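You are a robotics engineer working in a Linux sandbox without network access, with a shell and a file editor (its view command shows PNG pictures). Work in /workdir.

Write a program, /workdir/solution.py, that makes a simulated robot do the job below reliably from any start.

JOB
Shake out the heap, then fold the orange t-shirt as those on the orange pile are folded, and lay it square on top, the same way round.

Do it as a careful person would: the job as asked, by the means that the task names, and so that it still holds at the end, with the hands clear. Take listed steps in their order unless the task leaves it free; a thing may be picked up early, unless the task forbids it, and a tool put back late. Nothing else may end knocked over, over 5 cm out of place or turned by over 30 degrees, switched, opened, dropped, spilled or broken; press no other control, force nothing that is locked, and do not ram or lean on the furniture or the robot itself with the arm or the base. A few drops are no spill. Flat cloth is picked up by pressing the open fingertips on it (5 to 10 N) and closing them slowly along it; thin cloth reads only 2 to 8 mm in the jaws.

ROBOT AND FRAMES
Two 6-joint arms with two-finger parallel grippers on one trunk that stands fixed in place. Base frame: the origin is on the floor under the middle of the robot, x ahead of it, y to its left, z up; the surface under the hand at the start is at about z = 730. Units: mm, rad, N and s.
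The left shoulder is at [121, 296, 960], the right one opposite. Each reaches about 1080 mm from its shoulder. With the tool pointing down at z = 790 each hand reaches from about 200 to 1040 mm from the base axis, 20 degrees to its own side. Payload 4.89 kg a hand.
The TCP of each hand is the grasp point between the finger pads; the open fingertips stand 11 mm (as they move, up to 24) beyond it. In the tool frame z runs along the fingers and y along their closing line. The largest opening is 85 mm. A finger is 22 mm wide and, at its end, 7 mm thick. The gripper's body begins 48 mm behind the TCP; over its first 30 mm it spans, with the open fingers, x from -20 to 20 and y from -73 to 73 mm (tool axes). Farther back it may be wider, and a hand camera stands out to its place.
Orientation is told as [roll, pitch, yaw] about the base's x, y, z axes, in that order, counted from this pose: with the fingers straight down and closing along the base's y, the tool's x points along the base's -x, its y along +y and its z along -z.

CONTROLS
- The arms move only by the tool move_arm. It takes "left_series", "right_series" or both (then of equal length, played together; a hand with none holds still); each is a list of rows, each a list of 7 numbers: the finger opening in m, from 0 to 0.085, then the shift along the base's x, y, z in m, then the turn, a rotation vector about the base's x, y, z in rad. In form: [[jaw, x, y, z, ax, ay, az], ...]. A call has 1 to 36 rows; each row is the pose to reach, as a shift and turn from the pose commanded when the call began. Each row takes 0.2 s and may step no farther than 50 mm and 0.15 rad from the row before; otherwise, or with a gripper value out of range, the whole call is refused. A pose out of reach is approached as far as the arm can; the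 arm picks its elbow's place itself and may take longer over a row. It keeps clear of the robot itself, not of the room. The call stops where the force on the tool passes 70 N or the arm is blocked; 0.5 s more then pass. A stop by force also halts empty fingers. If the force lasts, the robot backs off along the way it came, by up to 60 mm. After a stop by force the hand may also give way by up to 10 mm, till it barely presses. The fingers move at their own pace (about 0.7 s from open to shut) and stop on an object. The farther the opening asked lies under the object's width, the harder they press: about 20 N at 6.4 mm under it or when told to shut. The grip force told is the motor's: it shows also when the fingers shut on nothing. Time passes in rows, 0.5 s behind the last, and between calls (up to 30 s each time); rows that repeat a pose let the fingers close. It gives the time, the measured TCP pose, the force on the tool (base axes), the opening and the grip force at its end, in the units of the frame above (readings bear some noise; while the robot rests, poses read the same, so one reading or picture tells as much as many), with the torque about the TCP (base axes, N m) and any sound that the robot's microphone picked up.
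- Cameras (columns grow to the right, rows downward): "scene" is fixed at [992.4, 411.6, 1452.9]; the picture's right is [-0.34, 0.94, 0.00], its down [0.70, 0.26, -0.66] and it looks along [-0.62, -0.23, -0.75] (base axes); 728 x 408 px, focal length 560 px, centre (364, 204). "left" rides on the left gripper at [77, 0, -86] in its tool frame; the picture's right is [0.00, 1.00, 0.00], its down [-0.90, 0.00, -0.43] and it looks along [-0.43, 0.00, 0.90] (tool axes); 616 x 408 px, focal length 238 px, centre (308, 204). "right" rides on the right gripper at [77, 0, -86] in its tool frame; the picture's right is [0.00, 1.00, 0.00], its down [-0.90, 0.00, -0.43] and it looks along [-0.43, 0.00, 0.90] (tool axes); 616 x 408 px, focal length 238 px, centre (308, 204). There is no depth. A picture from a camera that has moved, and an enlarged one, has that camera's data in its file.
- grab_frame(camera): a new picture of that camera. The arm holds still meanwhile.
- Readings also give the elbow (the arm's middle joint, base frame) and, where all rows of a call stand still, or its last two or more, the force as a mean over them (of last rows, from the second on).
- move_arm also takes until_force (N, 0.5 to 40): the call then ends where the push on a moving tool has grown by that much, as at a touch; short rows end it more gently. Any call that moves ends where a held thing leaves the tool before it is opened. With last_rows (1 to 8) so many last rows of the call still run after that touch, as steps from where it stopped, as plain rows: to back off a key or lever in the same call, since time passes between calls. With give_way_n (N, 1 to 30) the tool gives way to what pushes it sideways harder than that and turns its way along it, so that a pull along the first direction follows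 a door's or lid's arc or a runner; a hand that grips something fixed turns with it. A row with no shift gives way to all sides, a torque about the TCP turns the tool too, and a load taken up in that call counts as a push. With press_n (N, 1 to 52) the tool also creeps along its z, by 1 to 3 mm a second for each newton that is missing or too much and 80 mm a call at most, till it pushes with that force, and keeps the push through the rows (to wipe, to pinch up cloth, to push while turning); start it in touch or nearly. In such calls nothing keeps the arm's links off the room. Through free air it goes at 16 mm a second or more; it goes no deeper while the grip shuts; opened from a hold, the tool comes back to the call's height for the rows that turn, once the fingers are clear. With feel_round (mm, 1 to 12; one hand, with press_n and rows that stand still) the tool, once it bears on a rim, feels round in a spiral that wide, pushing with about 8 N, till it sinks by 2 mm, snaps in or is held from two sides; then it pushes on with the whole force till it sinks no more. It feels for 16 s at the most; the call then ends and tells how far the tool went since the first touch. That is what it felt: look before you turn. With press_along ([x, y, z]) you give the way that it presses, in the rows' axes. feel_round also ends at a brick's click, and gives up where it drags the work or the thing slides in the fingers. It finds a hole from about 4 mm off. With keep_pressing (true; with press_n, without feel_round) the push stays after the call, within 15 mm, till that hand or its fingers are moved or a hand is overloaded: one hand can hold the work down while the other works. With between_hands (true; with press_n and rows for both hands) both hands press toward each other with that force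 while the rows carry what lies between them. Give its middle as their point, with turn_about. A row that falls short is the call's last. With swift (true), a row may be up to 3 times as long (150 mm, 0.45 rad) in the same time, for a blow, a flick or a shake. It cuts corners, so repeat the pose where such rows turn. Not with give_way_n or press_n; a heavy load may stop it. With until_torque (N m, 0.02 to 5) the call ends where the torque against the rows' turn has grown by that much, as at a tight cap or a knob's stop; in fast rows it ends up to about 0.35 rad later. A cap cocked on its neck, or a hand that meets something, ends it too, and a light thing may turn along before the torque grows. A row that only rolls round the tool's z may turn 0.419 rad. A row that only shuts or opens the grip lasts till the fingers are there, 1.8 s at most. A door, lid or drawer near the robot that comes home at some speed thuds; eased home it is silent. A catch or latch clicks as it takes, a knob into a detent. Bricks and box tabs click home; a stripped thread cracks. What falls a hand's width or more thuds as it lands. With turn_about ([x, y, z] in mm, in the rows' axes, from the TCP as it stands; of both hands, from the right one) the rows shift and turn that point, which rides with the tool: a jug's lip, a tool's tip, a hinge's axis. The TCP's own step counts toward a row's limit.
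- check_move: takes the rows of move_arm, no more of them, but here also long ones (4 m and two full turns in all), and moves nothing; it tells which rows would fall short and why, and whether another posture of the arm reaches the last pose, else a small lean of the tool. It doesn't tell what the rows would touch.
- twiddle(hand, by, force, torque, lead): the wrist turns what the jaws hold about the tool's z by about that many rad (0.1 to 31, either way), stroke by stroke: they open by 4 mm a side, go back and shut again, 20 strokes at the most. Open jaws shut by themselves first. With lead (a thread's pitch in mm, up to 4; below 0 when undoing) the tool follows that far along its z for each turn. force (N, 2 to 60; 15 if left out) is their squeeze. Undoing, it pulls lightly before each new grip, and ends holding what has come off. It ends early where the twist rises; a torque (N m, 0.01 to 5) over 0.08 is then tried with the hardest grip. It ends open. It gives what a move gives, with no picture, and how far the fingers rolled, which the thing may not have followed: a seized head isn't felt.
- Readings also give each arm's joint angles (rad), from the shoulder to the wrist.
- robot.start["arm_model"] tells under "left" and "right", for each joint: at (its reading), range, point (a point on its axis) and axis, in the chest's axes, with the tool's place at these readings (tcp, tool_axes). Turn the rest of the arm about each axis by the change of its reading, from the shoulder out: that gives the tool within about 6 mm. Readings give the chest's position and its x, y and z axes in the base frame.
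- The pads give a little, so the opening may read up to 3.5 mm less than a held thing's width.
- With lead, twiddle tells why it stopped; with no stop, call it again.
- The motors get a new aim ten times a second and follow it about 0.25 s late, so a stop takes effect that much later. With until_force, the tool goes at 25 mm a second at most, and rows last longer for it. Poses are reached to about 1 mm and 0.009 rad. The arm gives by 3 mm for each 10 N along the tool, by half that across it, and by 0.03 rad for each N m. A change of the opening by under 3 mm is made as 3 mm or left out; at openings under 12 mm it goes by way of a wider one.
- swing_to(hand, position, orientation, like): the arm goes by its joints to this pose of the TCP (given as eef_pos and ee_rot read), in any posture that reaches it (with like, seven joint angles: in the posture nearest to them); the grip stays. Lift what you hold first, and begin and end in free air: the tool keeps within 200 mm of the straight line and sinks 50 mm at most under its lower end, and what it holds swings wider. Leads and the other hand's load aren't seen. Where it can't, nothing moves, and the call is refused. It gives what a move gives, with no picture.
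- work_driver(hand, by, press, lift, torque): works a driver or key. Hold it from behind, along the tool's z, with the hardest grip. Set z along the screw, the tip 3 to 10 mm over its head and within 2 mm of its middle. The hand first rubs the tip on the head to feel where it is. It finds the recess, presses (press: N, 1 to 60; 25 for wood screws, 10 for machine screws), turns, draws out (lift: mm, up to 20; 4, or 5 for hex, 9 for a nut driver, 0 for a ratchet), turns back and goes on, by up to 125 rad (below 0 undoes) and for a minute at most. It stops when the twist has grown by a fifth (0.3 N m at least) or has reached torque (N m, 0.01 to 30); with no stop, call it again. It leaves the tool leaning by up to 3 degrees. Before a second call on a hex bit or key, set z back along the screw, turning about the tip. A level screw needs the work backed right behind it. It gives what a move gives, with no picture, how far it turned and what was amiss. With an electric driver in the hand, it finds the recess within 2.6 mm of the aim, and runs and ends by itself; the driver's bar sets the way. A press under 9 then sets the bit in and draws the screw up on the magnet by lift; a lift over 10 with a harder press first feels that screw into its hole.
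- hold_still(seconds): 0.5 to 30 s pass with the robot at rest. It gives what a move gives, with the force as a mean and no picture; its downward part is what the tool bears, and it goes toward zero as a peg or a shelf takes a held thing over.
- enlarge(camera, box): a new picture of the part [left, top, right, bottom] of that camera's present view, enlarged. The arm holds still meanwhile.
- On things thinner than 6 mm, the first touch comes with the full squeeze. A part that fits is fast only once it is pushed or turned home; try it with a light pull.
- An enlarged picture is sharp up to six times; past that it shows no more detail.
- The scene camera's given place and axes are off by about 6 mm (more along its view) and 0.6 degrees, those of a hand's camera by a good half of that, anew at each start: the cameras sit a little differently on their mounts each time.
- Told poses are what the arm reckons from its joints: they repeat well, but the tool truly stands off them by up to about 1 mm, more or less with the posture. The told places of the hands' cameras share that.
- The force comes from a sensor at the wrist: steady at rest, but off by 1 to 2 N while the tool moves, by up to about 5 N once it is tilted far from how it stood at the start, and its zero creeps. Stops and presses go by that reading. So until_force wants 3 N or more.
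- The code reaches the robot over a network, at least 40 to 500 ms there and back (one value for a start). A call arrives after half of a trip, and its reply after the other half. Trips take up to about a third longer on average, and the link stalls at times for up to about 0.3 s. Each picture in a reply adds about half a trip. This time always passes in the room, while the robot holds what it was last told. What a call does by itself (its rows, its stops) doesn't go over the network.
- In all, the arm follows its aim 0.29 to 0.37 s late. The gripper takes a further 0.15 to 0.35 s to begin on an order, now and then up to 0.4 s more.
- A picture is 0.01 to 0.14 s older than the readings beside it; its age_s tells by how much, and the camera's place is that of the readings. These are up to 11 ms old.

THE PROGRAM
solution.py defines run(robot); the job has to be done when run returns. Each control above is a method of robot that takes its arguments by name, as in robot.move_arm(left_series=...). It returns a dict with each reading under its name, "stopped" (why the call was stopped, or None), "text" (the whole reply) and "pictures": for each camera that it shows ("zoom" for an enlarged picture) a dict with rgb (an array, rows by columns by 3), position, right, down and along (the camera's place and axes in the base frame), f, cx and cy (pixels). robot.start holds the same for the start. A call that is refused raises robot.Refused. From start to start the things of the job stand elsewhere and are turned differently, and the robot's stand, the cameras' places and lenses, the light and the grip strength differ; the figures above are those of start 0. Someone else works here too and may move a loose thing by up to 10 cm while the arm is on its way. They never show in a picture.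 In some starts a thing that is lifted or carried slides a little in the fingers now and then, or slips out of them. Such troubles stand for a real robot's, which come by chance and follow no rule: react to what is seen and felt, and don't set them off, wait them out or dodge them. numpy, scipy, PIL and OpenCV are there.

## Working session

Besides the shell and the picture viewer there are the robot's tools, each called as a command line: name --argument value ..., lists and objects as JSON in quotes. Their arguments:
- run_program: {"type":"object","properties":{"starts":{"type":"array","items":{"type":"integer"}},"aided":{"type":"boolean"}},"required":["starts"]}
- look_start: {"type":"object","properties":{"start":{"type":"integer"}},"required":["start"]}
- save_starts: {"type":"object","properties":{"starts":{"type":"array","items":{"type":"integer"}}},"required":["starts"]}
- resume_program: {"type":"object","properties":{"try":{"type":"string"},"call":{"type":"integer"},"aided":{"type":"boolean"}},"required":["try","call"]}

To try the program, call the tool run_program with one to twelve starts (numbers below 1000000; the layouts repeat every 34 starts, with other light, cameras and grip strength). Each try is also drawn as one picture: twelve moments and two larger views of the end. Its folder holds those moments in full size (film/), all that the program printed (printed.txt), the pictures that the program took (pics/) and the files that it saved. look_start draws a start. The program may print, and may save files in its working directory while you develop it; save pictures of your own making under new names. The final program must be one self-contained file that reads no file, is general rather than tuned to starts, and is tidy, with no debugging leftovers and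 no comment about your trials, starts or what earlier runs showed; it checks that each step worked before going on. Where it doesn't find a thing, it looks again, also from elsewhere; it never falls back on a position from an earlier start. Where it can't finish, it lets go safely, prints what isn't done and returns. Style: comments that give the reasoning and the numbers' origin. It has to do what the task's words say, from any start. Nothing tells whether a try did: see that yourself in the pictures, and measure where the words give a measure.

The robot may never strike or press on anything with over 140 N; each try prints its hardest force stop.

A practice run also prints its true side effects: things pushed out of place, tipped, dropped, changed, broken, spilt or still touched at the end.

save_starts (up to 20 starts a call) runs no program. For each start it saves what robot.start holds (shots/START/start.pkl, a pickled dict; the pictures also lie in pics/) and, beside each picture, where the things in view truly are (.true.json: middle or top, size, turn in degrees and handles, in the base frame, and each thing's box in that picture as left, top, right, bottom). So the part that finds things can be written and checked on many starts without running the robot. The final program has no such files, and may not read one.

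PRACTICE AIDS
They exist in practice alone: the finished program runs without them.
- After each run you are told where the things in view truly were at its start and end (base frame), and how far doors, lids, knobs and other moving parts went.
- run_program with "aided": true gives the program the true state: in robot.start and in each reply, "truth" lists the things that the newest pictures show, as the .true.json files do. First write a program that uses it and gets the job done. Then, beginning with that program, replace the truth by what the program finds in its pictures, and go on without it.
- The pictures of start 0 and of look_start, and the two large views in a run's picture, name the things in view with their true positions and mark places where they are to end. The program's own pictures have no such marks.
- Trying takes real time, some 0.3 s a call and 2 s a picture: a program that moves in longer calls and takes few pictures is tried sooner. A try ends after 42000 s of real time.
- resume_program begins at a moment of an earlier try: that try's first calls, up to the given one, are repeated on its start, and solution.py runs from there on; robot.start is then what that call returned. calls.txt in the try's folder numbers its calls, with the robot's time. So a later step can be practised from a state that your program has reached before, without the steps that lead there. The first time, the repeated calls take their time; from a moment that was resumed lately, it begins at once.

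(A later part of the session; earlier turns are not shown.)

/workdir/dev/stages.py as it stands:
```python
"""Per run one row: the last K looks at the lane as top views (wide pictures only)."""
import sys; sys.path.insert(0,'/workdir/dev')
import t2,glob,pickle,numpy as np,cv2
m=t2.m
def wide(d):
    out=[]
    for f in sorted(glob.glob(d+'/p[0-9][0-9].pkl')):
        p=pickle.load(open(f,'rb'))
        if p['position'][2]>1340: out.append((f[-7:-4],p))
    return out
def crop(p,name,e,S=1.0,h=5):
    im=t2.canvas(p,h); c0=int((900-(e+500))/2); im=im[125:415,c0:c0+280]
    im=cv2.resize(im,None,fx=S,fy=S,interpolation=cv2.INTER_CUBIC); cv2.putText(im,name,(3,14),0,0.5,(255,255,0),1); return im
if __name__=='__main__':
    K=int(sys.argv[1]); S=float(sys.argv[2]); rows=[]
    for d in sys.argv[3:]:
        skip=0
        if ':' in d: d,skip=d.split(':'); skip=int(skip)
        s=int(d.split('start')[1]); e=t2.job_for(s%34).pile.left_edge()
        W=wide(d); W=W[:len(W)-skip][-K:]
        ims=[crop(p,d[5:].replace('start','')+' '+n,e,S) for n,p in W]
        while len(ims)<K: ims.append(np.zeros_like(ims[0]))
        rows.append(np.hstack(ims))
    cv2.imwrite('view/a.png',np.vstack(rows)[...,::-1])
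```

```bash
cd /workdir; (for l in "0 1 2 3 4 5 6 7 8" "9 10 11 12 13 14 15 16" "17 18 19 20 21 22 23 24 25" "26 27 28 29 30 31 32 33"; do python3 dev/t1.py q $l > /tmp/t1_${l%% *}.txt 2>&1 & done; wait); cat /tmp/t1_0.txt /tmp/t1_9.txt /tmp/t1_17.txt /tmp/t1_26.txt | sed 's/survey.*| half/half/' | cut -c1-220
```

```text
0 face True half 10s cpu0.1 l0.6| stack 22s cpu0.6 l0.6| pat 9s cpu0.0 l0.3| rel [-83.  12.] T 138
0 face False half 10s cpu0.2 l0.7| stack 22s cpu1.2 l0.7| pat 9s cpu0.1 l0.3| rel [-83.  12.] T 138
1 face True half 10s cpu0.1 l0.7| stack 21s cpu0.6 l0.7| pat 9s cpu0.0 l0.3| rel [-85.  -5.] T 138
1 face False half 10s cpu0.1 l0.7| stack 21s cpu0.7 l0.7| pat 9s cpu0.0 l0.3| rel [-85.  -5.] T 139
2 face True half 10s cpu0.1 l0.7| stack 22s cpu0.6 l0.7| pat 9s cpu0.0 l0.3| rel [-85.  -7.] T 138
2 face False half 10s cpu0.1 l0.7| stack 22s cpu0.6 l0.7| pat 9s cpu0.0 l0.3| rel [-85.  -7.] T 140
3 face True half 10s cpu0.1 l0.6| stack 21s cpu0.6 l0.6| pat 9s cpu0.0 l0.3| rel [-83.   0.] T 136
3 face False half 10s cpu0.1 l0.7| stack 22s cpu0.7 l0.7| pat 9s cpu0.0 l0.3| rel [-83.  -0.] T 139
4 face True half 10s cpu0.1 l0.8| stack 22s cpu0.6 l0.8| pat 9s cpu0.0 l0.6| rel [-78. -29.] T 140
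4 face False half 10s cpu0.1 l0.7| stack 22s cpu0.7 l0.8| pat 9s cpu0.0 l0.6| rel [-78. -29.] T 140
5 face True half 10s cpu0.1 l0.7| stack 21s cpu0.6 l0.7| pat 9s cpu0.0 l0.3| rel [-80.  22.] T 139
5 face False half 10s cpu0.1 l0.7| stack 21s cpu0.7 l0.7| pat 9s cpu0.0 l0.3| rel [-80.  22.] T 140
6 face True half 10s cpu0.1 l0.5| stack 21s cpu0.7 l0.5| pat 9s cpu0.0 l0.3| rel [-83.  15.] T 138
6 face False half 10s cpu0.1 l0.6| stack 21s cpu0.7 l0.6| pat 9s cpu0.0 l0.3| rel [-83.  15.] T 140
7 face True half 10s cpu0.1 l0.6| stack 21s cpu0.7 l0.6| pat 9s cpu0.0 l0.3| rel [-83.   0.] T 137
7 face False half 10s cpu0.1 l0.7| stack 21s cpu0.8 l0.7| pat 9s cpu0.0 l0.3| rel [-83.  -0.] T 137
8 face True half 10s cpu0.1 l0.7| stack 22s cpu0.7 l0.7| pat 9s cpu0.0 l0.3| rel [-84.  -6.] T 139
8 face False half 10s cpu0.1 l0.7| stack 22s cpu0.7 l0.7| pat 9s cpu0.0 l0.3| rel [-84.  -6.] T 141
9 face True half 10s cpu0.2 l0.6| stack 22s cpu0.7 l0.6| pat 9s cpu0.0 l0.3| rel [-84. -13.] T 138
9 face False half 10s cpu0.1 l0.7| stack 22s cpu0.7 l0.7| pat 9s cpu0.0 l0.4| rel [-84. -13.] T 138
10 face True half 10s cpu0.1 l0.8| stack 21s cpu0.6 l0.8| pat 9s cpu0.0 l0.3| rel [-83.   6.] T 139
10 face False half 10s cpu0.1 l0.8| stack 21s cpu0.6 l0.8| pat 9s cpu0.0 l0.3| rel [-83.   6.] T 140
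11 face True half 10s cpu0.1 l0.7| stack 22s cpu0.6 l0.8| pat 9s cpu0.0 l0.6| rel [-78. -31.] T 140
11 face False half 10s cpu0.1 l0.7| stack 22s cpu0.7 l0.7| pat 9s cpu0.0 l0.5| rel [-78. -31.] T 141
12 face True half 10s cpu0.1 l0.7| stack 22s cpu0.7 l0.7| pat 9s cpu0.0 l0.6| rel [-80. -27.] T 139
12 face False half 10s cpu0.1 l0.7| stack 22s cpu0.7 l0.7| pat 9s cpu0.0 l0.4| rel [-80. -27.] T 139
13 face True half 10s cpu0.1 l0.7| stack 21s cpu0.6 l0.7| pat 9s cpu0.0 l0.3| rel [-82.  15.] T 138
13 face False half 10s cpu0.1 l0.7| stack 21s cpu0.6 l0.7| pat 9s cpu0.0 l0.3| rel [-82.  15.] T 140
14 face True half 10s cpu0.1 l0.7| stack 21s cpu0.7 l0.7| pat 9s cpu0.0 l0.3| rel [-85.  -4.] T 137
14 face False half 10s cpu0.1 l0.7| stack 21s cpu0.7 l0.7| pat 9s cpu0.0 l0.3| rel [-85.  -4.] T 139
15 face True half 10s cpu0.1 l0.7| stack 22s cpu0.8 l0.7| pat 9s cpu0.0 l0.3| rel [-84.  -8.] T 138
15 face False half 10s cpu0.1 l0.7| stack 22s cpu0.7 l0.7| pat 9s cpu0.0 l0.3| rel [-84.  -8.] T 141
16 face True half 10s cpu0.1 l0.7| stack 22s cpu0.7 l0.8| pat 9s cpu0.0 l0.3| rel [-84. -10.] T 139
16 face False half 10s cpu0.1 l0.7| stack 22s cpu0.7 l0.7| pat 9s cpu0.0 l0.4| rel [-84. -10.] T 141
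17 face True half 10s cpu0.1 l0.7| stack 22s cpu0.7 l0.7| pat 9s cpu0.0 l0.4| rel [-79. -27.] T 139
17 face False half 10s cpu0.1 l0.7| stack 22s cpu0.7 l0.7| pat 9s cpu0.0 l0.6| rel [-80. -27.] T 141
18 face True half 10s cpu0.1 l0.7| stack 21s cpu0.6 l0.7| pat 9s cpu0.0 l0.3| rel [-84.  -4.] T 139
18 face False half 10s cpu0.1 l0.7| stack 21s cpu0.6 l0.7| pat 9s cpu0.0 l0.3| rel [-84.  -4.] T 140
19 face True half 10s cpu0.1 l0.7| stack 21s cpu0.6 l0.7| pat 9s cpu0.0 l0.3| rel [-76.  32.] T 138
19 face False half 10s cpu0.1 l0.7| stack 21s cpu0.6 l0.7| pat 9s cpu0.0 l0.3| rel [-76.  32.] T 140
20 face True half 10s cpu0.1 l0.7| stack 22s cpu0.7 l0.7| pat 9s cpu0.0 l0.3| rel [-81.  20.] T 138
20 face False half 10s cpu0.1 l0.7| stack 21s cpu0.7 l0.7| pat 9s cpu0.0 l0.3| rel [-81.  20.] T 139
21 face True half 10s cpu0.1 l0.7| stack 22s cpu0.7 l0.7| pat 9s cpu0.0 l0.3| rel [-83.   6.] T 139
21 face False half 10s cpu0.1 l0.8| stack 21s cpu0.7 l0.8| pat 9s cpu0.0 l0.3| rel [-83.   6.] T 140
22 face True half 10s cpu0.1 l0.7| stack 21s cpu0.7 l0.7| pat 9s cpu0.0 l0.3| rel [-84.   6.] T 138
22 face False half 10s cpu0.1 l0.7| stack 22s cpu0.7 l0.7| pat 9s cpu0.0 l0.3| rel [-84.   6.] T 141
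23 face True half 10s cpu0.1 l0.7| stack 21s cpu0.6 l0.7| pat 9s cpu0.0 l0.3| rel [-83.   9.] T 137
23 face False half 10s cpu0.1 l0.7| stack 21s cpu0.6 l0.7| pat 9s cpu0.0 l0.3| rel [-83.   9.] T 139
24 face True half 10s cpu0.1 l0.7| stack 21s cpu0.7 l0.7| pat 9s cpu0.0 l0.3| rel [-83.   7.] T 138
24 face False half 10s cpu0.1 l0.7| stack 21s cpu0.7 l0.7| pat 9s cpu0.0 l0.3| rel [-83.   7.] T 140
25 face True half 10s cpu0.1 l0.6| stack 21s cpu0.6 l0.6| pat 9s cpu0.0 l0.3| rel [-80.  21.] T 137
25 face False half 10s cpu0.1 l0.4| stack 22s cpu0.7 l0.5| pat 9s cpu0.0 l0.3| rel [-80.  21.] T 137
26 face True half 10s cpu0.1 l0.7| stack 22s cpu0.7 l0.7| pat 9s cpu0.0 l0.5| rel [-81. -24.] T 138
26 face False half 10s cpu0.1 l0.7| stack 22s cpu0.7 l0.8| pat 9s cpu0.0 l0.6| rel [-81. -24.] T 140
27 face True half 10s cpu0.1 l0.7| stack 22s cpu0.6 l0.7| pat 9s cpu0.0 l0.3| rel [-85.  -6.] T 139
27 face False half 10s cpu0.1 l0.7| stack 22s cpu0.6 l0.7| pat 9s cpu0.0 l0.3| rel [-85.  -6.] T 141
28 face True half 10s cpu0.1 l0.7| stack 22s cpu0.7 l0.8| pat 9s cpu0.0 l0.6| rel [-76. -33.] T 140
28 face False half 10s cpu0.1 l0.7| stack 22s cpu0.7 l0.8| pat 9s cpu0.0 l0.6| rel [-76. -33.] T 142
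29 face True half 10s cpu0.1 l0.7| stack 22s cpu0.7 l0.7| pat 9s cpu0.0 l0.3| rel [-83.  15.] T 138
29 face False half 10s cpu0.1 l0.7| stack 21s cpu0.7 l0.7| pat 9s cpu0.0 l0.3| rel [-83.  15.] T 139
30 face True half 10s cpu0.1 l0.7| stack 22s cpu0.7 l0.7| pat 9s cpu0.0 l0.4| rel [-83. -20.] T 139
30 face False half 10s cpu0.1 l0.7| stack 22s cpu0.7 l0.7| pat 9s cpu0.0 l0.4| rel [-83. -20.] T 141
31 face True half 10s cpu0.1 l0.7| stack 22s cpu0.7 l0.7| pat 9s cpu0.0 l0.3| rel [-78.  26.] T 138
31 face False half 10s cpu0.2 l0.8| stack 21s cpu0.7 l0.8| pat 9s cpu0.0 l0.3| rel [-78.  26.] T 137
32 face True half 10s cpu0.1 l0.4| stack 21s cpu0.7 l0.5| pat 9s cpu0.0 l0.3| rel [-79.  23.] T 138
32 face False half 10s cpu0.1 l0.4| stack 21s cpu0.6 l0.5| pat 9s cpu0.0 l0.3| rel [-79.  23.] T 140
33 face True half 10s cpu0.1 l0.7| stack 21s cpu0.7 l0.7| pat 9s cpu0.0 l0.3| rel [-84.   3.] T 138
33 face False half 10s cpu0.1 l0.7| stack 21s cpu0.8 l0.7| pat 9s cpu0.0 l0.3| rel [-84.   4.] T 140
```

run_program --starts '[204,206,207,209,211,212,213,214,218,219,220,237]'

```text
start 204: the program ran to its end; ended at 220 s after 81 calls; force stops 0; side effects: none; picture: runs/020_start204/film.png
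truly, at the start (base frame, mm): orange t-shirt middle [652.0, 344.0, 763.0], its own corners (two of the hem, then the upper outer ends) [[647.0, 300.0, 731.0], [641.0, 355.0, 732.0], [646.0, 460.0, 731.0], [715.0, 317.0, 733.0]], the middle of its top edge [649.0, 377.0, 782.0], 18% lying open; folded orange t-shirt middle [588.0, -11.0, 761.0], turned -98.0 degrees; folded orange t-shirt middle [598.0, -15.0, 740.0], turned -100.0 degrees; round brush middle [409.0, 679.0, 781.0], turned -91.0 degrees; rod oil bottle middle [409.0, 729.0, 786.0], turned -91.0 degrees; sheet cleaner bottle middle [410.0, 783.0, 789.0], turned -91.0 degrees; caddy middle [410.0, 757.0, 746.0], turned -91.0 degrees
truly, at the end (base frame, mm): orange t-shirt middle [561.0, -12.0, 787.0], its own corners (two of the hem, then the upper outer ends) [[645.0, -6.0, 776.0], [635.0, -56.0, 777.0], [599.0, 46.0, 781.0], [592.0, -85.0, 790.0]], the middle of its top edge [682.0, -29.0, 773.0], 25% lying open; folded orange t-shirt middle [588.0, -11.0, 761.0], turned -98.0 degrees; folded orange t-shirt middle [598.0, -15.0, 740.0], turned -100.0 degrees

start 206: the program ran to its end; ended at 225 s after 89 calls; force stops 0; side effects: none; picture: runs/020_start206/film.png
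truly, at the start (base frame, mm): orange t-shirt middle [650.0, 402.0, 764.0], its own corners (two of the hem, then the upper outer ends) [[720.0, 410.0, 732.0], [663.0, 399.0, 731.0], [616.0, 499.0, 731.0], [702.0, 326.0, 731.0]], the middle of its top edge [560.0, 425.0, 732.0], 20% lying open; folded orange t-shirt middle [586.0, 78.0, 761.0], turned -85.0 degrees; folded orange t-shirt middle [598.0, 86.0, 740.0], turned -88.0 degrees; round brush middle [475.0, 715.0, 781.0], turned -79.0 degrees; rod oil bottle middle [466.0, 764.0, 786.0], turned -79.0 degrees; sheet cleaner bottle middle [456.0, 817.0, 789.0], turned -79.0 degrees
truly, at the end (base frame, mm): orange t-shirt middle [564.0, 71.0, 786.0], its own corners (two of the hem, then the upper outer ends) [[636.0, 112.0, 773.0], [631.0, 29.0, 774.0], [601.0, 16.0, 784.0], [623.0, 14.0, 787.0]], the middle of its top edge [695.0, 69.0, 773.0], 27% lying open; folded orange t-shirt middle [585.0, 77.0, 761.0], turned -86.0 degrees; folded orange t-shirt middle [598.0, 84.0, 740.0], turned -88.0 degrees

start 207: the program ran to its end; ended at 382 s after 147 calls; force stops 0; side effects: none; picture: runs/020_start207/film.png
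truly, at the start (base frame, mm): orange t-shirt middle [660.0, 418.0, 764.0], its own corners (two of the hem, then the upper outer ends) [[590.0, 410.0, 732.0], [647.0, 421.0, 731.0], [694.0, 321.0, 731.0], [608.0, 494.0, 731.0]], the middle of its top edge [750.0, 395.0, 732.0], 20% lying open; folded orange t-shirt middle [589.0, 0.0, 761.0], turned -89.0 degrees; folded orange t-shirt middle [599.0, 4.0, 740.0], turned -92.0 degrees; round brush middle [467.0, 785.0, 781.0], turned -102.0 degrees
truly, at the end (base frame, mm): orange t-shirt middle [578.0, 12.0, 788.0], its own corners (two of the hem, then the upper outer ends) [[642.0, 36.0, 773.0], [656.0, -21.0, 774.0], [607.0, 77.0, 785.0], [616.0, -53.0, 793.0]], the middle of its top edge [696.0, 13.0, 773.0], 24% lying open; folded orange t-shirt middle [589.0, 6.0, 761.0], turned -88.0 degrees; folded orange t-shirt middle [599.0, 8.0, 740.0], turned -91.0 degrees
Starting over: the shirt does not lie square on the pile

start 209: the program ran to its end; ended at 554 s after 191 calls; force stops 0; side effects: none; picture: runs/020_start209/film.png
truly, at the start (base frame, mm): orange t-shirt middle [658.0, 426.0, 763.0], its own corners (two of the hem, then the upper outer ends) [[663.0, 471.0, 731.0], [669.0, 415.0, 732.0], [664.0, 310.0, 731.0], [595.0, 453.0, 733.0]], the middle of its top edge [661.0, 393.0, 782.0], 18% lying open; folded orange t-shirt middle [583.0, 24.0, 761.0], turned -105.0 degrees; round brush middle [493.0, 692.0, 781.0], turned -97.0 degrees; folded orange t-shirt middle [592.0, 25.0, 740.0], turned -108.0 degrees; rod oil bottle middle [500.0, 741.0, 786.0], turned -97.0 degrees; sheet cleaner bottle middle [506.0, 795.0, 789.0], turned -97.0 degrees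; caddy middle [503.0, 769.0, 746.0], turned -97.0 degrees
truly, at the end (base frame, mm): orange t-shirt middle [573.0, 27.0, 787.0], its own corners (two of the hem, then the upper outer ends) [[649.0, 67.0, 773.0], [613.0, -41.0, 773.0], [651.0, 50.0, 779.0], [614.0, -34.0, 782.0]], the middle of its top edge [696.0, 4.0, 773.0], 27% lying open; folded orange t-shirt middle [582.0, 24.0, 761.0], turned -105.0 degrees; folded orange t-shirt middle [592.0, 25.0, 740.0], turned -108.0 degrees
Starting over: the shirt does not lie square on the pile
Starting over: an arm fell short of its aim

start 211: the program ran to its end; ended at 703 s after 236 calls; force stops 1, the hardest at 94 N; side effects: none; picture: runs/020_start211/film.png
truly, at the start (base frame, mm): orange t-shirt middle [650.0, 302.0, 764.0], its own corners (two of the hem, then the upper outer ends) [[720.0, 310.0, 732.0], [663.0, 299.0, 731.0], [616.0, 399.0, 731.0], [702.0, 226.0, 731.0]], the middle of its top edge [560.0, 325.0, 732.0], 20% lying open; round brush middle [452.0, 652.0, 781.0], turned -78.0 degrees; folded orange t-shirt middle [605.0, -8.0, 761.0], turned -88.0 degrees; rod oil bottle middle [442.0, 700.0, 786.0], turned -78.0 degrees; folded orange t-shirt middle [615.0, -3.0, 740.0], turned -91.0 degrees; sheet cleaner bottle middle [430.0, 753.0, 789.0], turned -78.0 degrees; caddy middle [436.0, 728.0, 746.0], turned -78.0 degrees; glue stick middle [419.0, 804.0, 778.0], turned -78.0 degrees
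truly, at the end (base frame, mm): orange t-shirt middle [589.0, -30.0, 787.0], its own corners (two of the hem, then the upper outer ends) [[674.0, 8.0, 775.0], [678.0, -54.0, 775.0], [601.0, 45.0, 782.0], [638.0, -96.0, 796.0]], the middle of its top edge [703.0, -36.0, 773.0], 24% lying open; folded orange t-shirt middle [620.0, -6.0, 740.0], turned -84.0 degrees; folded orange t-shirt middle [612.0, -41.0, 761.0], turned -83.0 degrees
Starting over: the first fold is not straight
While shaking out: stopped in row 8 (left hand): the force on the tool passed its limit at 94 N (the readings are from after the stop); the commanded pose is now the measured one
While shaking out: the fingers shut on nothing
Starting over: the shirt could not be laid flat

start 212: the program ran to its end; ended at 268 s after 111 calls; force stops 0; side effects: none; picture: runs/020_start212/film.png
truly, at the start (base frame, mm): orange t-shirt middle [658.0, 426.0, 763.0], its own corners (two of the hem, then the upper outer ends) [[663.0, 470.0, 731.0], [669.0, 415.0, 732.0], [664.0, 310.0, 731.0], [595.0, 453.0, 733.0]], the middle of its top edge [661.0, 393.0, 782.0], 18% lying open; folded orange t-shirt middle [582.0, 13.0, 761.0], turned -84.0 degrees; folded orange t-shirt middle [593.0, 21.0, 740.0], turned -86.0 degrees; round brush middle [400.0, 676.0, 781.0], turned -108.0 degrees; rod oil bottle middle [415.0, 724.0, 786.0], turned -108.0 degrees; sheet cleaner bottle middle [431.0, 775.0, 789.0], turned -108.0 degrees; caddy middle [423.0, 751.0, 746.0], turned -108.0 degrees; glue stick middle [447.0, 825.0, 778.0], turned -108.0 degrees
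truly, at the end (base frame, mm): orange t-shirt middle [555.0, 5.0, 786.0], its own corners (two of the hem, then the upper outer ends) [[616.0, 34.0, 773.0], [614.0, -42.0, 776.0], [586.0, 47.0, 785.0], [624.0, -45.0, 784.0]], the middle of its top edge [681.0, 2.0, 773.0], 27% lying open; folded orange t-shirt middle [574.0, 2.0, 761.0], turned -91.0 degrees; folded orange t-shirt middle [590.0, 17.0, 740.0], turned -90.0 degrees
While shaking out: the fingers shut on nothing

start 213: the program ran to its end; ended at 188 s after 72 calls; force stops 0; side effects: none; picture: runs/020_start213/film.png
truly, at the start (base frame, mm): orange t-shirt middle [660.0, 418.0, 764.0], its own corners (two of the hem, then the upper outer ends) [[590.0, 410.0, 732.0], [647.0, 421.0, 731.0], [694.0, 321.0, 731.0], [608.0, 494.0, 731.0]], the middle of its top edge [750.0, 395.0, 732.0], 20% lying open; folded orange t-shirt middle [579.0, -14.0, 761.0], turned -81.0 degrees; folded orange t-shirt middle [590.0, -2.0, 740.0], turned -84.0 degrees; round brush middle [403.0, 780.0, 781.0], turned -98.0 degrees; rod oil bottle middle [410.0, 829.0, 786.0], turned -98.0 degrees
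truly, at the end (base frame, mm): orange t-shirt middle [564.0, -20.0, 786.0], its own corners (two of the hem, then the upper outer ends) [[625.0, 35.0, 773.0], [629.0, -55.0, 773.0], [574.0, 39.0, 783.0], [630.0, -73.0, 791.0]], the middle of its top edge [690.0, 2.0, 773.0], 27% lying open; folded orange t-shirt middle [579.0, -14.0, 761.0], turned -81.0 degrees; folded orange t-shirt middle [590.0, -2.0, 740.0], turned -84.0 degrees

start 214: the program ran to its end; ended at 199 s after 81 calls; force stops 0; side effects: none; picture: runs/020_start214/film.png
truly, at the start (base frame, mm): orange t-shirt middle [652.0, 444.0, 763.0], its own corners (two of the hem, then the upper outer ends) [[647.0, 400.0, 731.0], [641.0, 455.0, 732.0], [646.0, 560.0, 731.0], [715.0, 417.0, 733.0]], the middle of its top edge [649.0, 477.0, 782.0], 18% lying open; folded orange t-shirt middle [583.0, 38.0, 761.0], turned -94.0 degrees; folded orange t-shirt middle [593.0, 37.0, 740.0], turned -96.0 degrees; round brush middle [372.0, 762.0, 781.0], turned -103.0 degrees; rod oil bottle middle [384.0, 811.0, 786.0], turned -103.0 degrees
truly, at the end (base frame, mm): orange t-shirt middle [564.0, 48.0, 786.0], its own corners (two of the hem, then the upper outer ends) [[634.0, 70.0, 776.0], [637.0, 6.0, 776.0], [619.0, 92.0, 779.0], [602.0, -20.0, 789.0]], the middle of its top edge [688.0, 40.0, 773.0], 26% lying open; folded orange t-shirt middle [586.0, 50.0, 761.0], turned -91.0 degrees; folded orange t-shirt middle [593.0, 39.0, 740.0], turned -96.0 degrees

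start 218: the program ran to its end; ended at 242 s after 87 calls; force stops 0; side effects: none; picture: runs/020_start218/film.png
truly, at the start (base frame, mm): orange t-shirt middle [650.0, 402.0, 764.0], its own corners (two of the hem, then the upper outer ends) [[720.0, 410.0, 732.0], [663.0, 399.0, 731.0], [616.0, 499.0, 731.0], [702.0, 326.0, 731.0]], the middle of its top edge [560.0, 425.0, 732.0], 20% lying open; folded orange t-shirt middle [586.0, 11.0, 761.0], turned -85.0 degrees; folded orange t-shirt middle [598.0, 18.0, 740.0], turned -88.0 degrees; round brush middle [520.0, 715.0, 781.0], turned -62.0 degrees; rod oil bottle middle [497.0, 759.0, 786.0], turned -62.0 degrees; sheet cleaner bottle middle [472.0, 807.0, 789.0], turned -62.0 degrees; caddy middle [484.0, 784.0, 746.0], turned -62.0 degrees
truly, at the end (base frame, mm): orange t-shirt middle [569.0, 10.0, 787.0], its own corners (two of the hem, then the upper outer ends) [[628.0, 29.0, 773.0], [641.0, -33.0, 773.0], [589.0, 54.0, 782.0], [622.0, -46.0, 795.0]], the middle of its top edge [693.0, 27.0, 773.0], 25% lying open; folded orange t-shirt middle [587.0, 16.0, 761.0], turned -85.0 degrees; folded orange t-shirt middle [599.0, 22.0, 740.0], turned -88.0 degrees

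start 219: the program ran to its end; ended at 1178 s after 442 calls; force stops 0; side effects: none; picture: runs/020_start219/film.png
truly, at the start (base frame, mm): orange t-shirt middle [658.0, 426.0, 763.0], its own corners (two of the hem, then the upper outer ends) [[663.0, 470.0, 731.0], [669.0, 415.0, 732.0], [664.0, 310.0, 731.0], [595.0, 453.0, 733.0]], the middle of its top edge [661.0, 393.0, 782.0], 18% lying open; folded orange t-shirt middle [578.0, 49.0, 761.0], turned -84.0 degrees; folded orange t-shirt middle [590.0, 58.0, 740.0], turned -86.0 degrees; round brush middle [526.0, 819.0, 781.0], turned -80.0 degrees
truly, at the end (base frame, mm): orange t-shirt middle [510.0, 366.0, 737.0], its own corners (two of the hem, then the upper outer ends) [[724.0, 247.0, 735.0], [726.0, 460.0, 732.0], [432.0, 468.0, 731.0], [362.0, 282.0, 742.0]], the middle of its top edge [349.0, 365.0, 747.0], 75% lying open; folded orange t-shirt middle [589.0, 54.0, 740.0], turned -87.0 degrees; folded orange t-shirt middle [575.0, 41.0, 761.0], turned -87.0 degrees; towel middle [720.0, 895.0, 753.0], its own corners [[709.0, 906.0, 735.0], [659.0, 794.0, 739.0], [746.0, 815.0, 735.0], [771.0, 1014.0, 735.0]], 27% lying open; round brush middle [526.0, 819.0, 781.0], turned -80.0 degrees; tray middle [690.0, 890.0, 745.0], turned -90.0 degrees
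truly, parts that move: window handle turns from 0 (shut) to 90 (open) degrees: 0 at the start, 0 to 0 on the way, 0 at the end
Starting over: the shirt does not lie square on the pile
While shaking out: the shirt slipped out of the fingers
Starting over: the second side stays unfolded
Starting over: the shirt could not be laid flat
Starting over: the shirt could not be laid flat
While shaking out: the shirt slipped out of the fingers
Not done: the shirt is not folded neatly on the pile, because the shirt could not be laid flat

start 220: the program ran to its end; ended at 217 s after 81 calls; force stops 0; side effects: none; picture: runs/020_start220/film.png
truly, at the start (base frame, mm): orange t-shirt middle [658.0, 426.0, 763.0], its own corners (two of the hem, then the upper outer ends) [[663.0, 470.0, 731.0], [669.0, 415.0, 732.0], [664.0, 310.0, 731.0], [595.0, 453.0, 733.0]], the middle of its top edge [661.0, 393.0, 782.0], 18% lying open; round brush middle [460.0, 696.0, 781.0], turned -110.0 degrees; rod oil bottle middle [477.0, 743.0, 786.0], turned -110.0 degrees; sheet cleaner bottle middle [495.0, 794.0, 789.0], turned -110.0 degrees; caddy middle [486.0, 769.0, 746.0], turned -110.0 degrees; folded orange t-shirt middle [592.0, 1.0, 761.0], turned -82.0 degrees; folded orange t-shirt middle [603.0, 11.0, 740.0], turned -84.0 degrees; glue stick middle [513.0, 843.0, 778.0], turned -110.0 degrees
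truly, at the end (base frame, mm): orange t-shirt middle [589.0, 7.0, 785.0], its own corners (two of the hem, then the upper outer ends) [[657.0, 42.0, 773.0], [671.0, -35.0, 773.0], [605.0, 69.0, 788.0], [638.0, -50.0, 794.0]], the middle of its top edge [701.0, 31.0, 773.0], 25% lying open; folded orange t-shirt middle [594.0, 11.0, 761.0], turned -81.0 degrees; folded orange t-shirt middle [604.0, 18.0, 740.0], turned -84.0 degrees

start 237: the program ran to its end; ended at 272 s after 111 calls; force stops 0; side effects: none; picture: runs/020_start237/film.png
truly, at the start (base frame, mm): orange t-shirt middle [651.0, 344.0, 763.0], its own corners (two of the hem, then the upper outer ends) [[647.0, 300.0, 731.0], [641.0, 355.0, 732.0], [646.0, 460.0, 731.0], [715.0, 317.0, 733.0]], the middle of its top edge [649.0, 377.0, 782.0], 18% lying open; round brush middle [486.0, 631.0, 781.0], turned -59.0 degrees; rod oil bottle middle [461.0, 674.0, 786.0], turned -59.0 degrees; sheet cleaner bottle middle [433.0, 720.0, 789.0], turned -59.0 degrees; caddy middle [446.0, 698.0, 746.0], turned -59.0 degrees; folded orange t-shirt middle [600.0, 19.0, 761.0], turned -91.0 degrees; glue stick middle [406.0, 765.0, 778.0], turned -59.0 degrees; folded orange t-shirt middle [610.0, 21.0, 740.0], turned -94.0 degrees
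truly, at the end (base frame, mm): orange t-shirt middle [601.0, 10.0, 787.0], its own corners (two of the hem, then the upper outer ends) [[666.0, 48.0, 773.0], [669.0, -40.0, 779.0], [639.0, 58.0, 788.0], [648.0, -52.0, 789.0]], the middle of its top edge [727.0, 16.0, 771.0], 27% lying open; folded orange t-shirt middle [611.0, 3.0, 761.0], turned -88.0 degrees; folded orange t-shirt middle [619.0, 15.0, 740.0], turned -90.0 degrees
While shaking out: the fingers shut on nothing
```

```bash
cd /workdir; for s in 204 206 207 209 211 212 213 214 218 219 220 237; do echo "== $s"; grep -E "^(FINAL|ROUND|SETBACK|HALF|PACK)" runs/020_start$s/log.txt | sed 's/np.float64//g; s/{.*//' | cut -c1-200; done
```

```text
== 204
HALF 450.0 166.0 0.9 room 31.6 
PACK 220.3 173.9 0.9
FINAL overhang far, left, near, right [2.1, -3.3, 15.4, 2.7] print shift [5.3, 4.1] bulge 7.1 5304
== 206
HALF 447.4 170.4 0.9 room 27.5 
PACK 229.6 173.1 0.9
FINAL overhang far, left, near, right [6.8, -2.9, 15.0, 3.6] print shift [14.6, 0.4] bulge 3.9 5480
== 207
HALF 437.2 168.8 0.9 room 30.9 
PACK 219.3 168.7 0.9
FINAL overhang far, left, near, right [11.0, -1.0, -5.0, 1.0] print shift [31.9, 7.7] bulge 6.0 6400
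ROUND the shirt does not lie square on the pile
HALF 441.9 161.0 0.9 room 38.9 
PACK 214.0 166.0 0.9
FINAL overhang far, left, near, right [9.0, -1.0, 3.0, -3.0] print shift [12.7, 10.2] bulge 4.0 5488
== 209
HALF 447.4 168.3 0.9 room 35.5 
PACK 221.3 173.5 0.9
FINAL overhang far, left, near, right [3.0, 5.0, 13.7, 10.9] print shift [4.0, 10.4] bulge 15.5 6168
ROUND the shirt does not lie square on the pile
ROUND an arm fell short of its aim
HALF 444.2 167.1 0.9 room 33.6 
PACK 222.2 171.1 0.9
FINAL overhang far, left, near, right [13.0, 3.4, 4.8, 2.2] print shift [23.7, 3.2] bulge 5.6 5688
== 211
ROUND the first fold is not straight
SETBACK stopped in row 8 (left hand): the force on the tool passed its limit at 94 N (the readings are from after the stop); the commanded pose is now the measured one
SETBACK the fingers shut on nothing
ROUND the shirt could not be laid flat
HALF 442.2 169.7 0.9 room 25.7 
PACK 214.2 169.0 0.9
FINAL overhang far, left, near, right [-0.6, -4.3, 7.4, -3.0] print shift [5.3, 5.7] bulge 2.6 6392
== 212
SETBACK the fingers shut on nothing
HALF 451.3 171.1 0.9 room 29.7 
PACK 230.0 172.0 0.9
FINAL overhang far, left, near, right [7.0, -3.0, 13.0, -1.0] print shift [14.9, 2.8] bulge 4.0 5184
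== 213
HALF 448.9 172.5 0.9 room 36.9 
PACK 225.6 177.1 0.9
FINAL overhang far, left, near, right [12.2, 2.9, 4.6, 2.3] print shift [17.6, -5.7] bulge 7.2 5908
== 214
HALF 446.7 166.9 0.9 room 29.2 
PACK 225.5 172.5 0.9
FINAL overhang far, left, near, right [4.5, -3.1, 12.6, 1.8] print shift [13.3, 6.6] bulge 3.8 5436
== 218
HALF 448.9 167.8 0.9 room 33.5 
PACK 224.3 165.1 0.9
FINAL overhang far, left, near, right [11.3, -2.2, 10.5, 2.0] print shift [18.9, 4.2] bulge 3.6 5284
== 219
HALF 452.9 173.6 0.9 room 22.5 
PACK 225.5 176.1 0.9
FINAL overhang far, left, near, right [12.4, 1.0, 12.9, 0.8] print shift [18.8, 2.6] bulge 4.8 5940
ROUND the shirt does not lie square on the pile
SETBACK the shirt slipped out of the fingers
ROUND the second side stays unfolded
ROUND the shirt could not be laid flat
ROUND the shirt could not be laid flat
SETBACK the shirt slipped out of the fingers
ROUND the shirt could not be laid flat
SETBACK Traceback (most recent call last):
== 220
HALF 438.9 164.8 0.9 room 37.4 
PACK 212.4 166.5 0.9
FINAL overhang far, left, near, right [8.6, -1.3, -3.7, 0.9] print shift [19.2, 6.3] bulge 4.9 5176
== 237
SETBACK the fingers shut on nothing
HALF 456.6 172.9 0.9 room 26.0 
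PACK 219.5 172.3 0.9
FINAL overhang far, left, near, right [15.0, -0.1, 1.1, -3.0] print shift [21.2, 17.7] bulge 3.9 6304
```

```bash
cd /workdir; cat dev/fin2.py; cat dev/all.py; cat dev/zoom.py; cat dev/op.py
```

```text
"""Per stack: the close top picture, the hanging pack and the side views."""
import pickle,cv2,numpy as np,sys,glob
rows=[]
for d in sys.argv[1:]:
    for f in sorted(glob.glob(d+'/views*.pkl')):
        n=int(f[-6:-4]); V=pickle.load(open(f,'rb'))
        a=cv2.resize(pickle.load(open(d+'/p%02d.pkl'%n,'rb'))['rgb'],(616,408))[:,90:526].copy()
        cv2.putText(a,d[5:]+' %d'%n,(5,20),0,0.7,(255,255,0),2)
        hs=[h for h in sorted(glob.glob(d+'/hang*.pkl')) if int(h[-6:-4])<n]
        ims=[a]+([pickle.load(open(hs[-1],'rb'))['rgb'][:,:436]] if hs else [])+[cv2.resize(v,(616,408))[:,90:526] for v in V[1:]]
        while len(ims)<4: ims.append(np.zeros_like(a))
        rows.append(np.hstack(ims))
cv2.imwrite('view/a.png',cv2.resize(np.vstack(rows),None,fx=0.8,fy=0.8,interpolation=cv2.INTER_AREA)[...,::-1])
"""all.py SCALE COLS run...: every lane look of the runs, as top views."""
import sys; sys.path.insert(0,'/workdir/dev')
import stages as S,t2,numpy as np,cv2
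sc=float(sys.argv[1]); cols=int(sys.argv[2]); ims=[]
for d in sys.argv[3:]:
    s=int(d.split('start')[1]); e=t2.job_for(s%34).pile.left_edge()
    ims+=[S.crop(p,d[5:].replace('start','')+' '+n,e,sc) for n,p in S.wide(d)[3:]]
    while len(ims)%cols: ims.append(np.zeros_like(ims[0]))
cv2.imwrite('view/a.png',np.vstack([np.hstack(ims[i:i+cols]) for i in range(0,len(ims),cols)])[...,::-1])
"""zoom.py H x y half file... : top view crops"""
import sys; sys.path.insert(0,'/workdir/dev')
import t2,pickle,numpy as np,cv2
m=t2.m
def crop(f,h=12,half=170,S=2.4,mid=None):
    p=pickle.load(open(f,'rb')); job=t2.job_for(int(f.split('start')[1].split('/')[0])%34)
    if mid is None:
        o=job.outlines(p,h,job.pile.hides(p,h,6) if p['position'][2]>1340 else None)[0]; mid=(o.rim.max(0)+o.rim.min(0))/2
    n=int(half*S); g=(np.arange(-n,n)+.5)/S
    X,Y=np.meshgrid(mid[0]-g,mid[1]-g,indexing='ij')
    rays=np.dstack([X,Y,np.full(X.shape,730.+h)])-p['position']; s=p['f']/(rays@p['along'])
    im=cv2.remap(p['rgb'],(p['cx']-.5+s*(rays@p['right'])).astype('f4'),(p['cy']-.5+s*(rays@p['down'])).astype('f4'),cv2.INTER_CUBIC)
    for v in range(-400,1100,50):
        r=int((mid[0]-v)*S+n); c=int((mid[1]-v)*S+n)
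        if 0<r<2*n: cv2.putText(im,'-%d'%v,(0,r+3),0,0.35,(255,255,255),1)
        if 0<c<2*n: cv2.putText(im,'|%d'%v,(c-2,2*n-3),0,0.35,(255,255,255),1)
    cv2.putText(im,f[5:-4],(30,16),0,0.5,(255,255,0),1); return im
if __name__=='__main__':
    half=int(sys.argv[1]); cols=int(sys.argv[2]); ims=[crop(f,half=half,S=min(1500/cols,560)/2/half) for f in sys.argv[3:]]
    while len(ims)%cols: ims.append(np.zeros_like(ims[0]))
    cv2.imwrite('view/a.png',np.vstack([np.hstack(ims[i:i+cols]) for i in range(0,len(ims),cols)])[...,::-1])
import sys,re
for d in sys.argv[1:]:
    print('==',d); cur=''
    for l in open(d+'/log.txt'):
        w=l.split()
        if not w: continue
        if w[0] in('ONE','TWO','HEM','CREASE','SIDE','HALF','PACK','ROUND','SETBACK','SHORT','FINAL'):
            if cur: print(cur)
            cur='%-7s'%w[0]+(' '.join(w[1:])[:110] if w[0] in('ROUND','SETBACK','SHORT','FINAL') else '')
        elif w[0]=='call' and cur:
            o=re.findall(r'([lr]) \[[^]]*, ([\d.]+)\] o=([\d.]+)',l)
            if o and all(float(x[2])<25 for x in o): cur+=' #%s('%w[1]+' '.join('%s%s'%(x[0],x[2]) for x in o)+' z%d'%(float(o[0][1])-730)+')'
    print(cur)
```

```bash
cd /workdir; python3 dev/fin2.py runs/020_start{204,206,207,209}; cp view/a.png view/f1.png; python3 dev/fin2.py runs/020_start{211,212,213,214,218}; cp view/a.png view/f2.png; python3 dev/fin2.py runs/020_start{219,220,237}; cp view/a.png view/f3.png
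```

```text
(no output)
```

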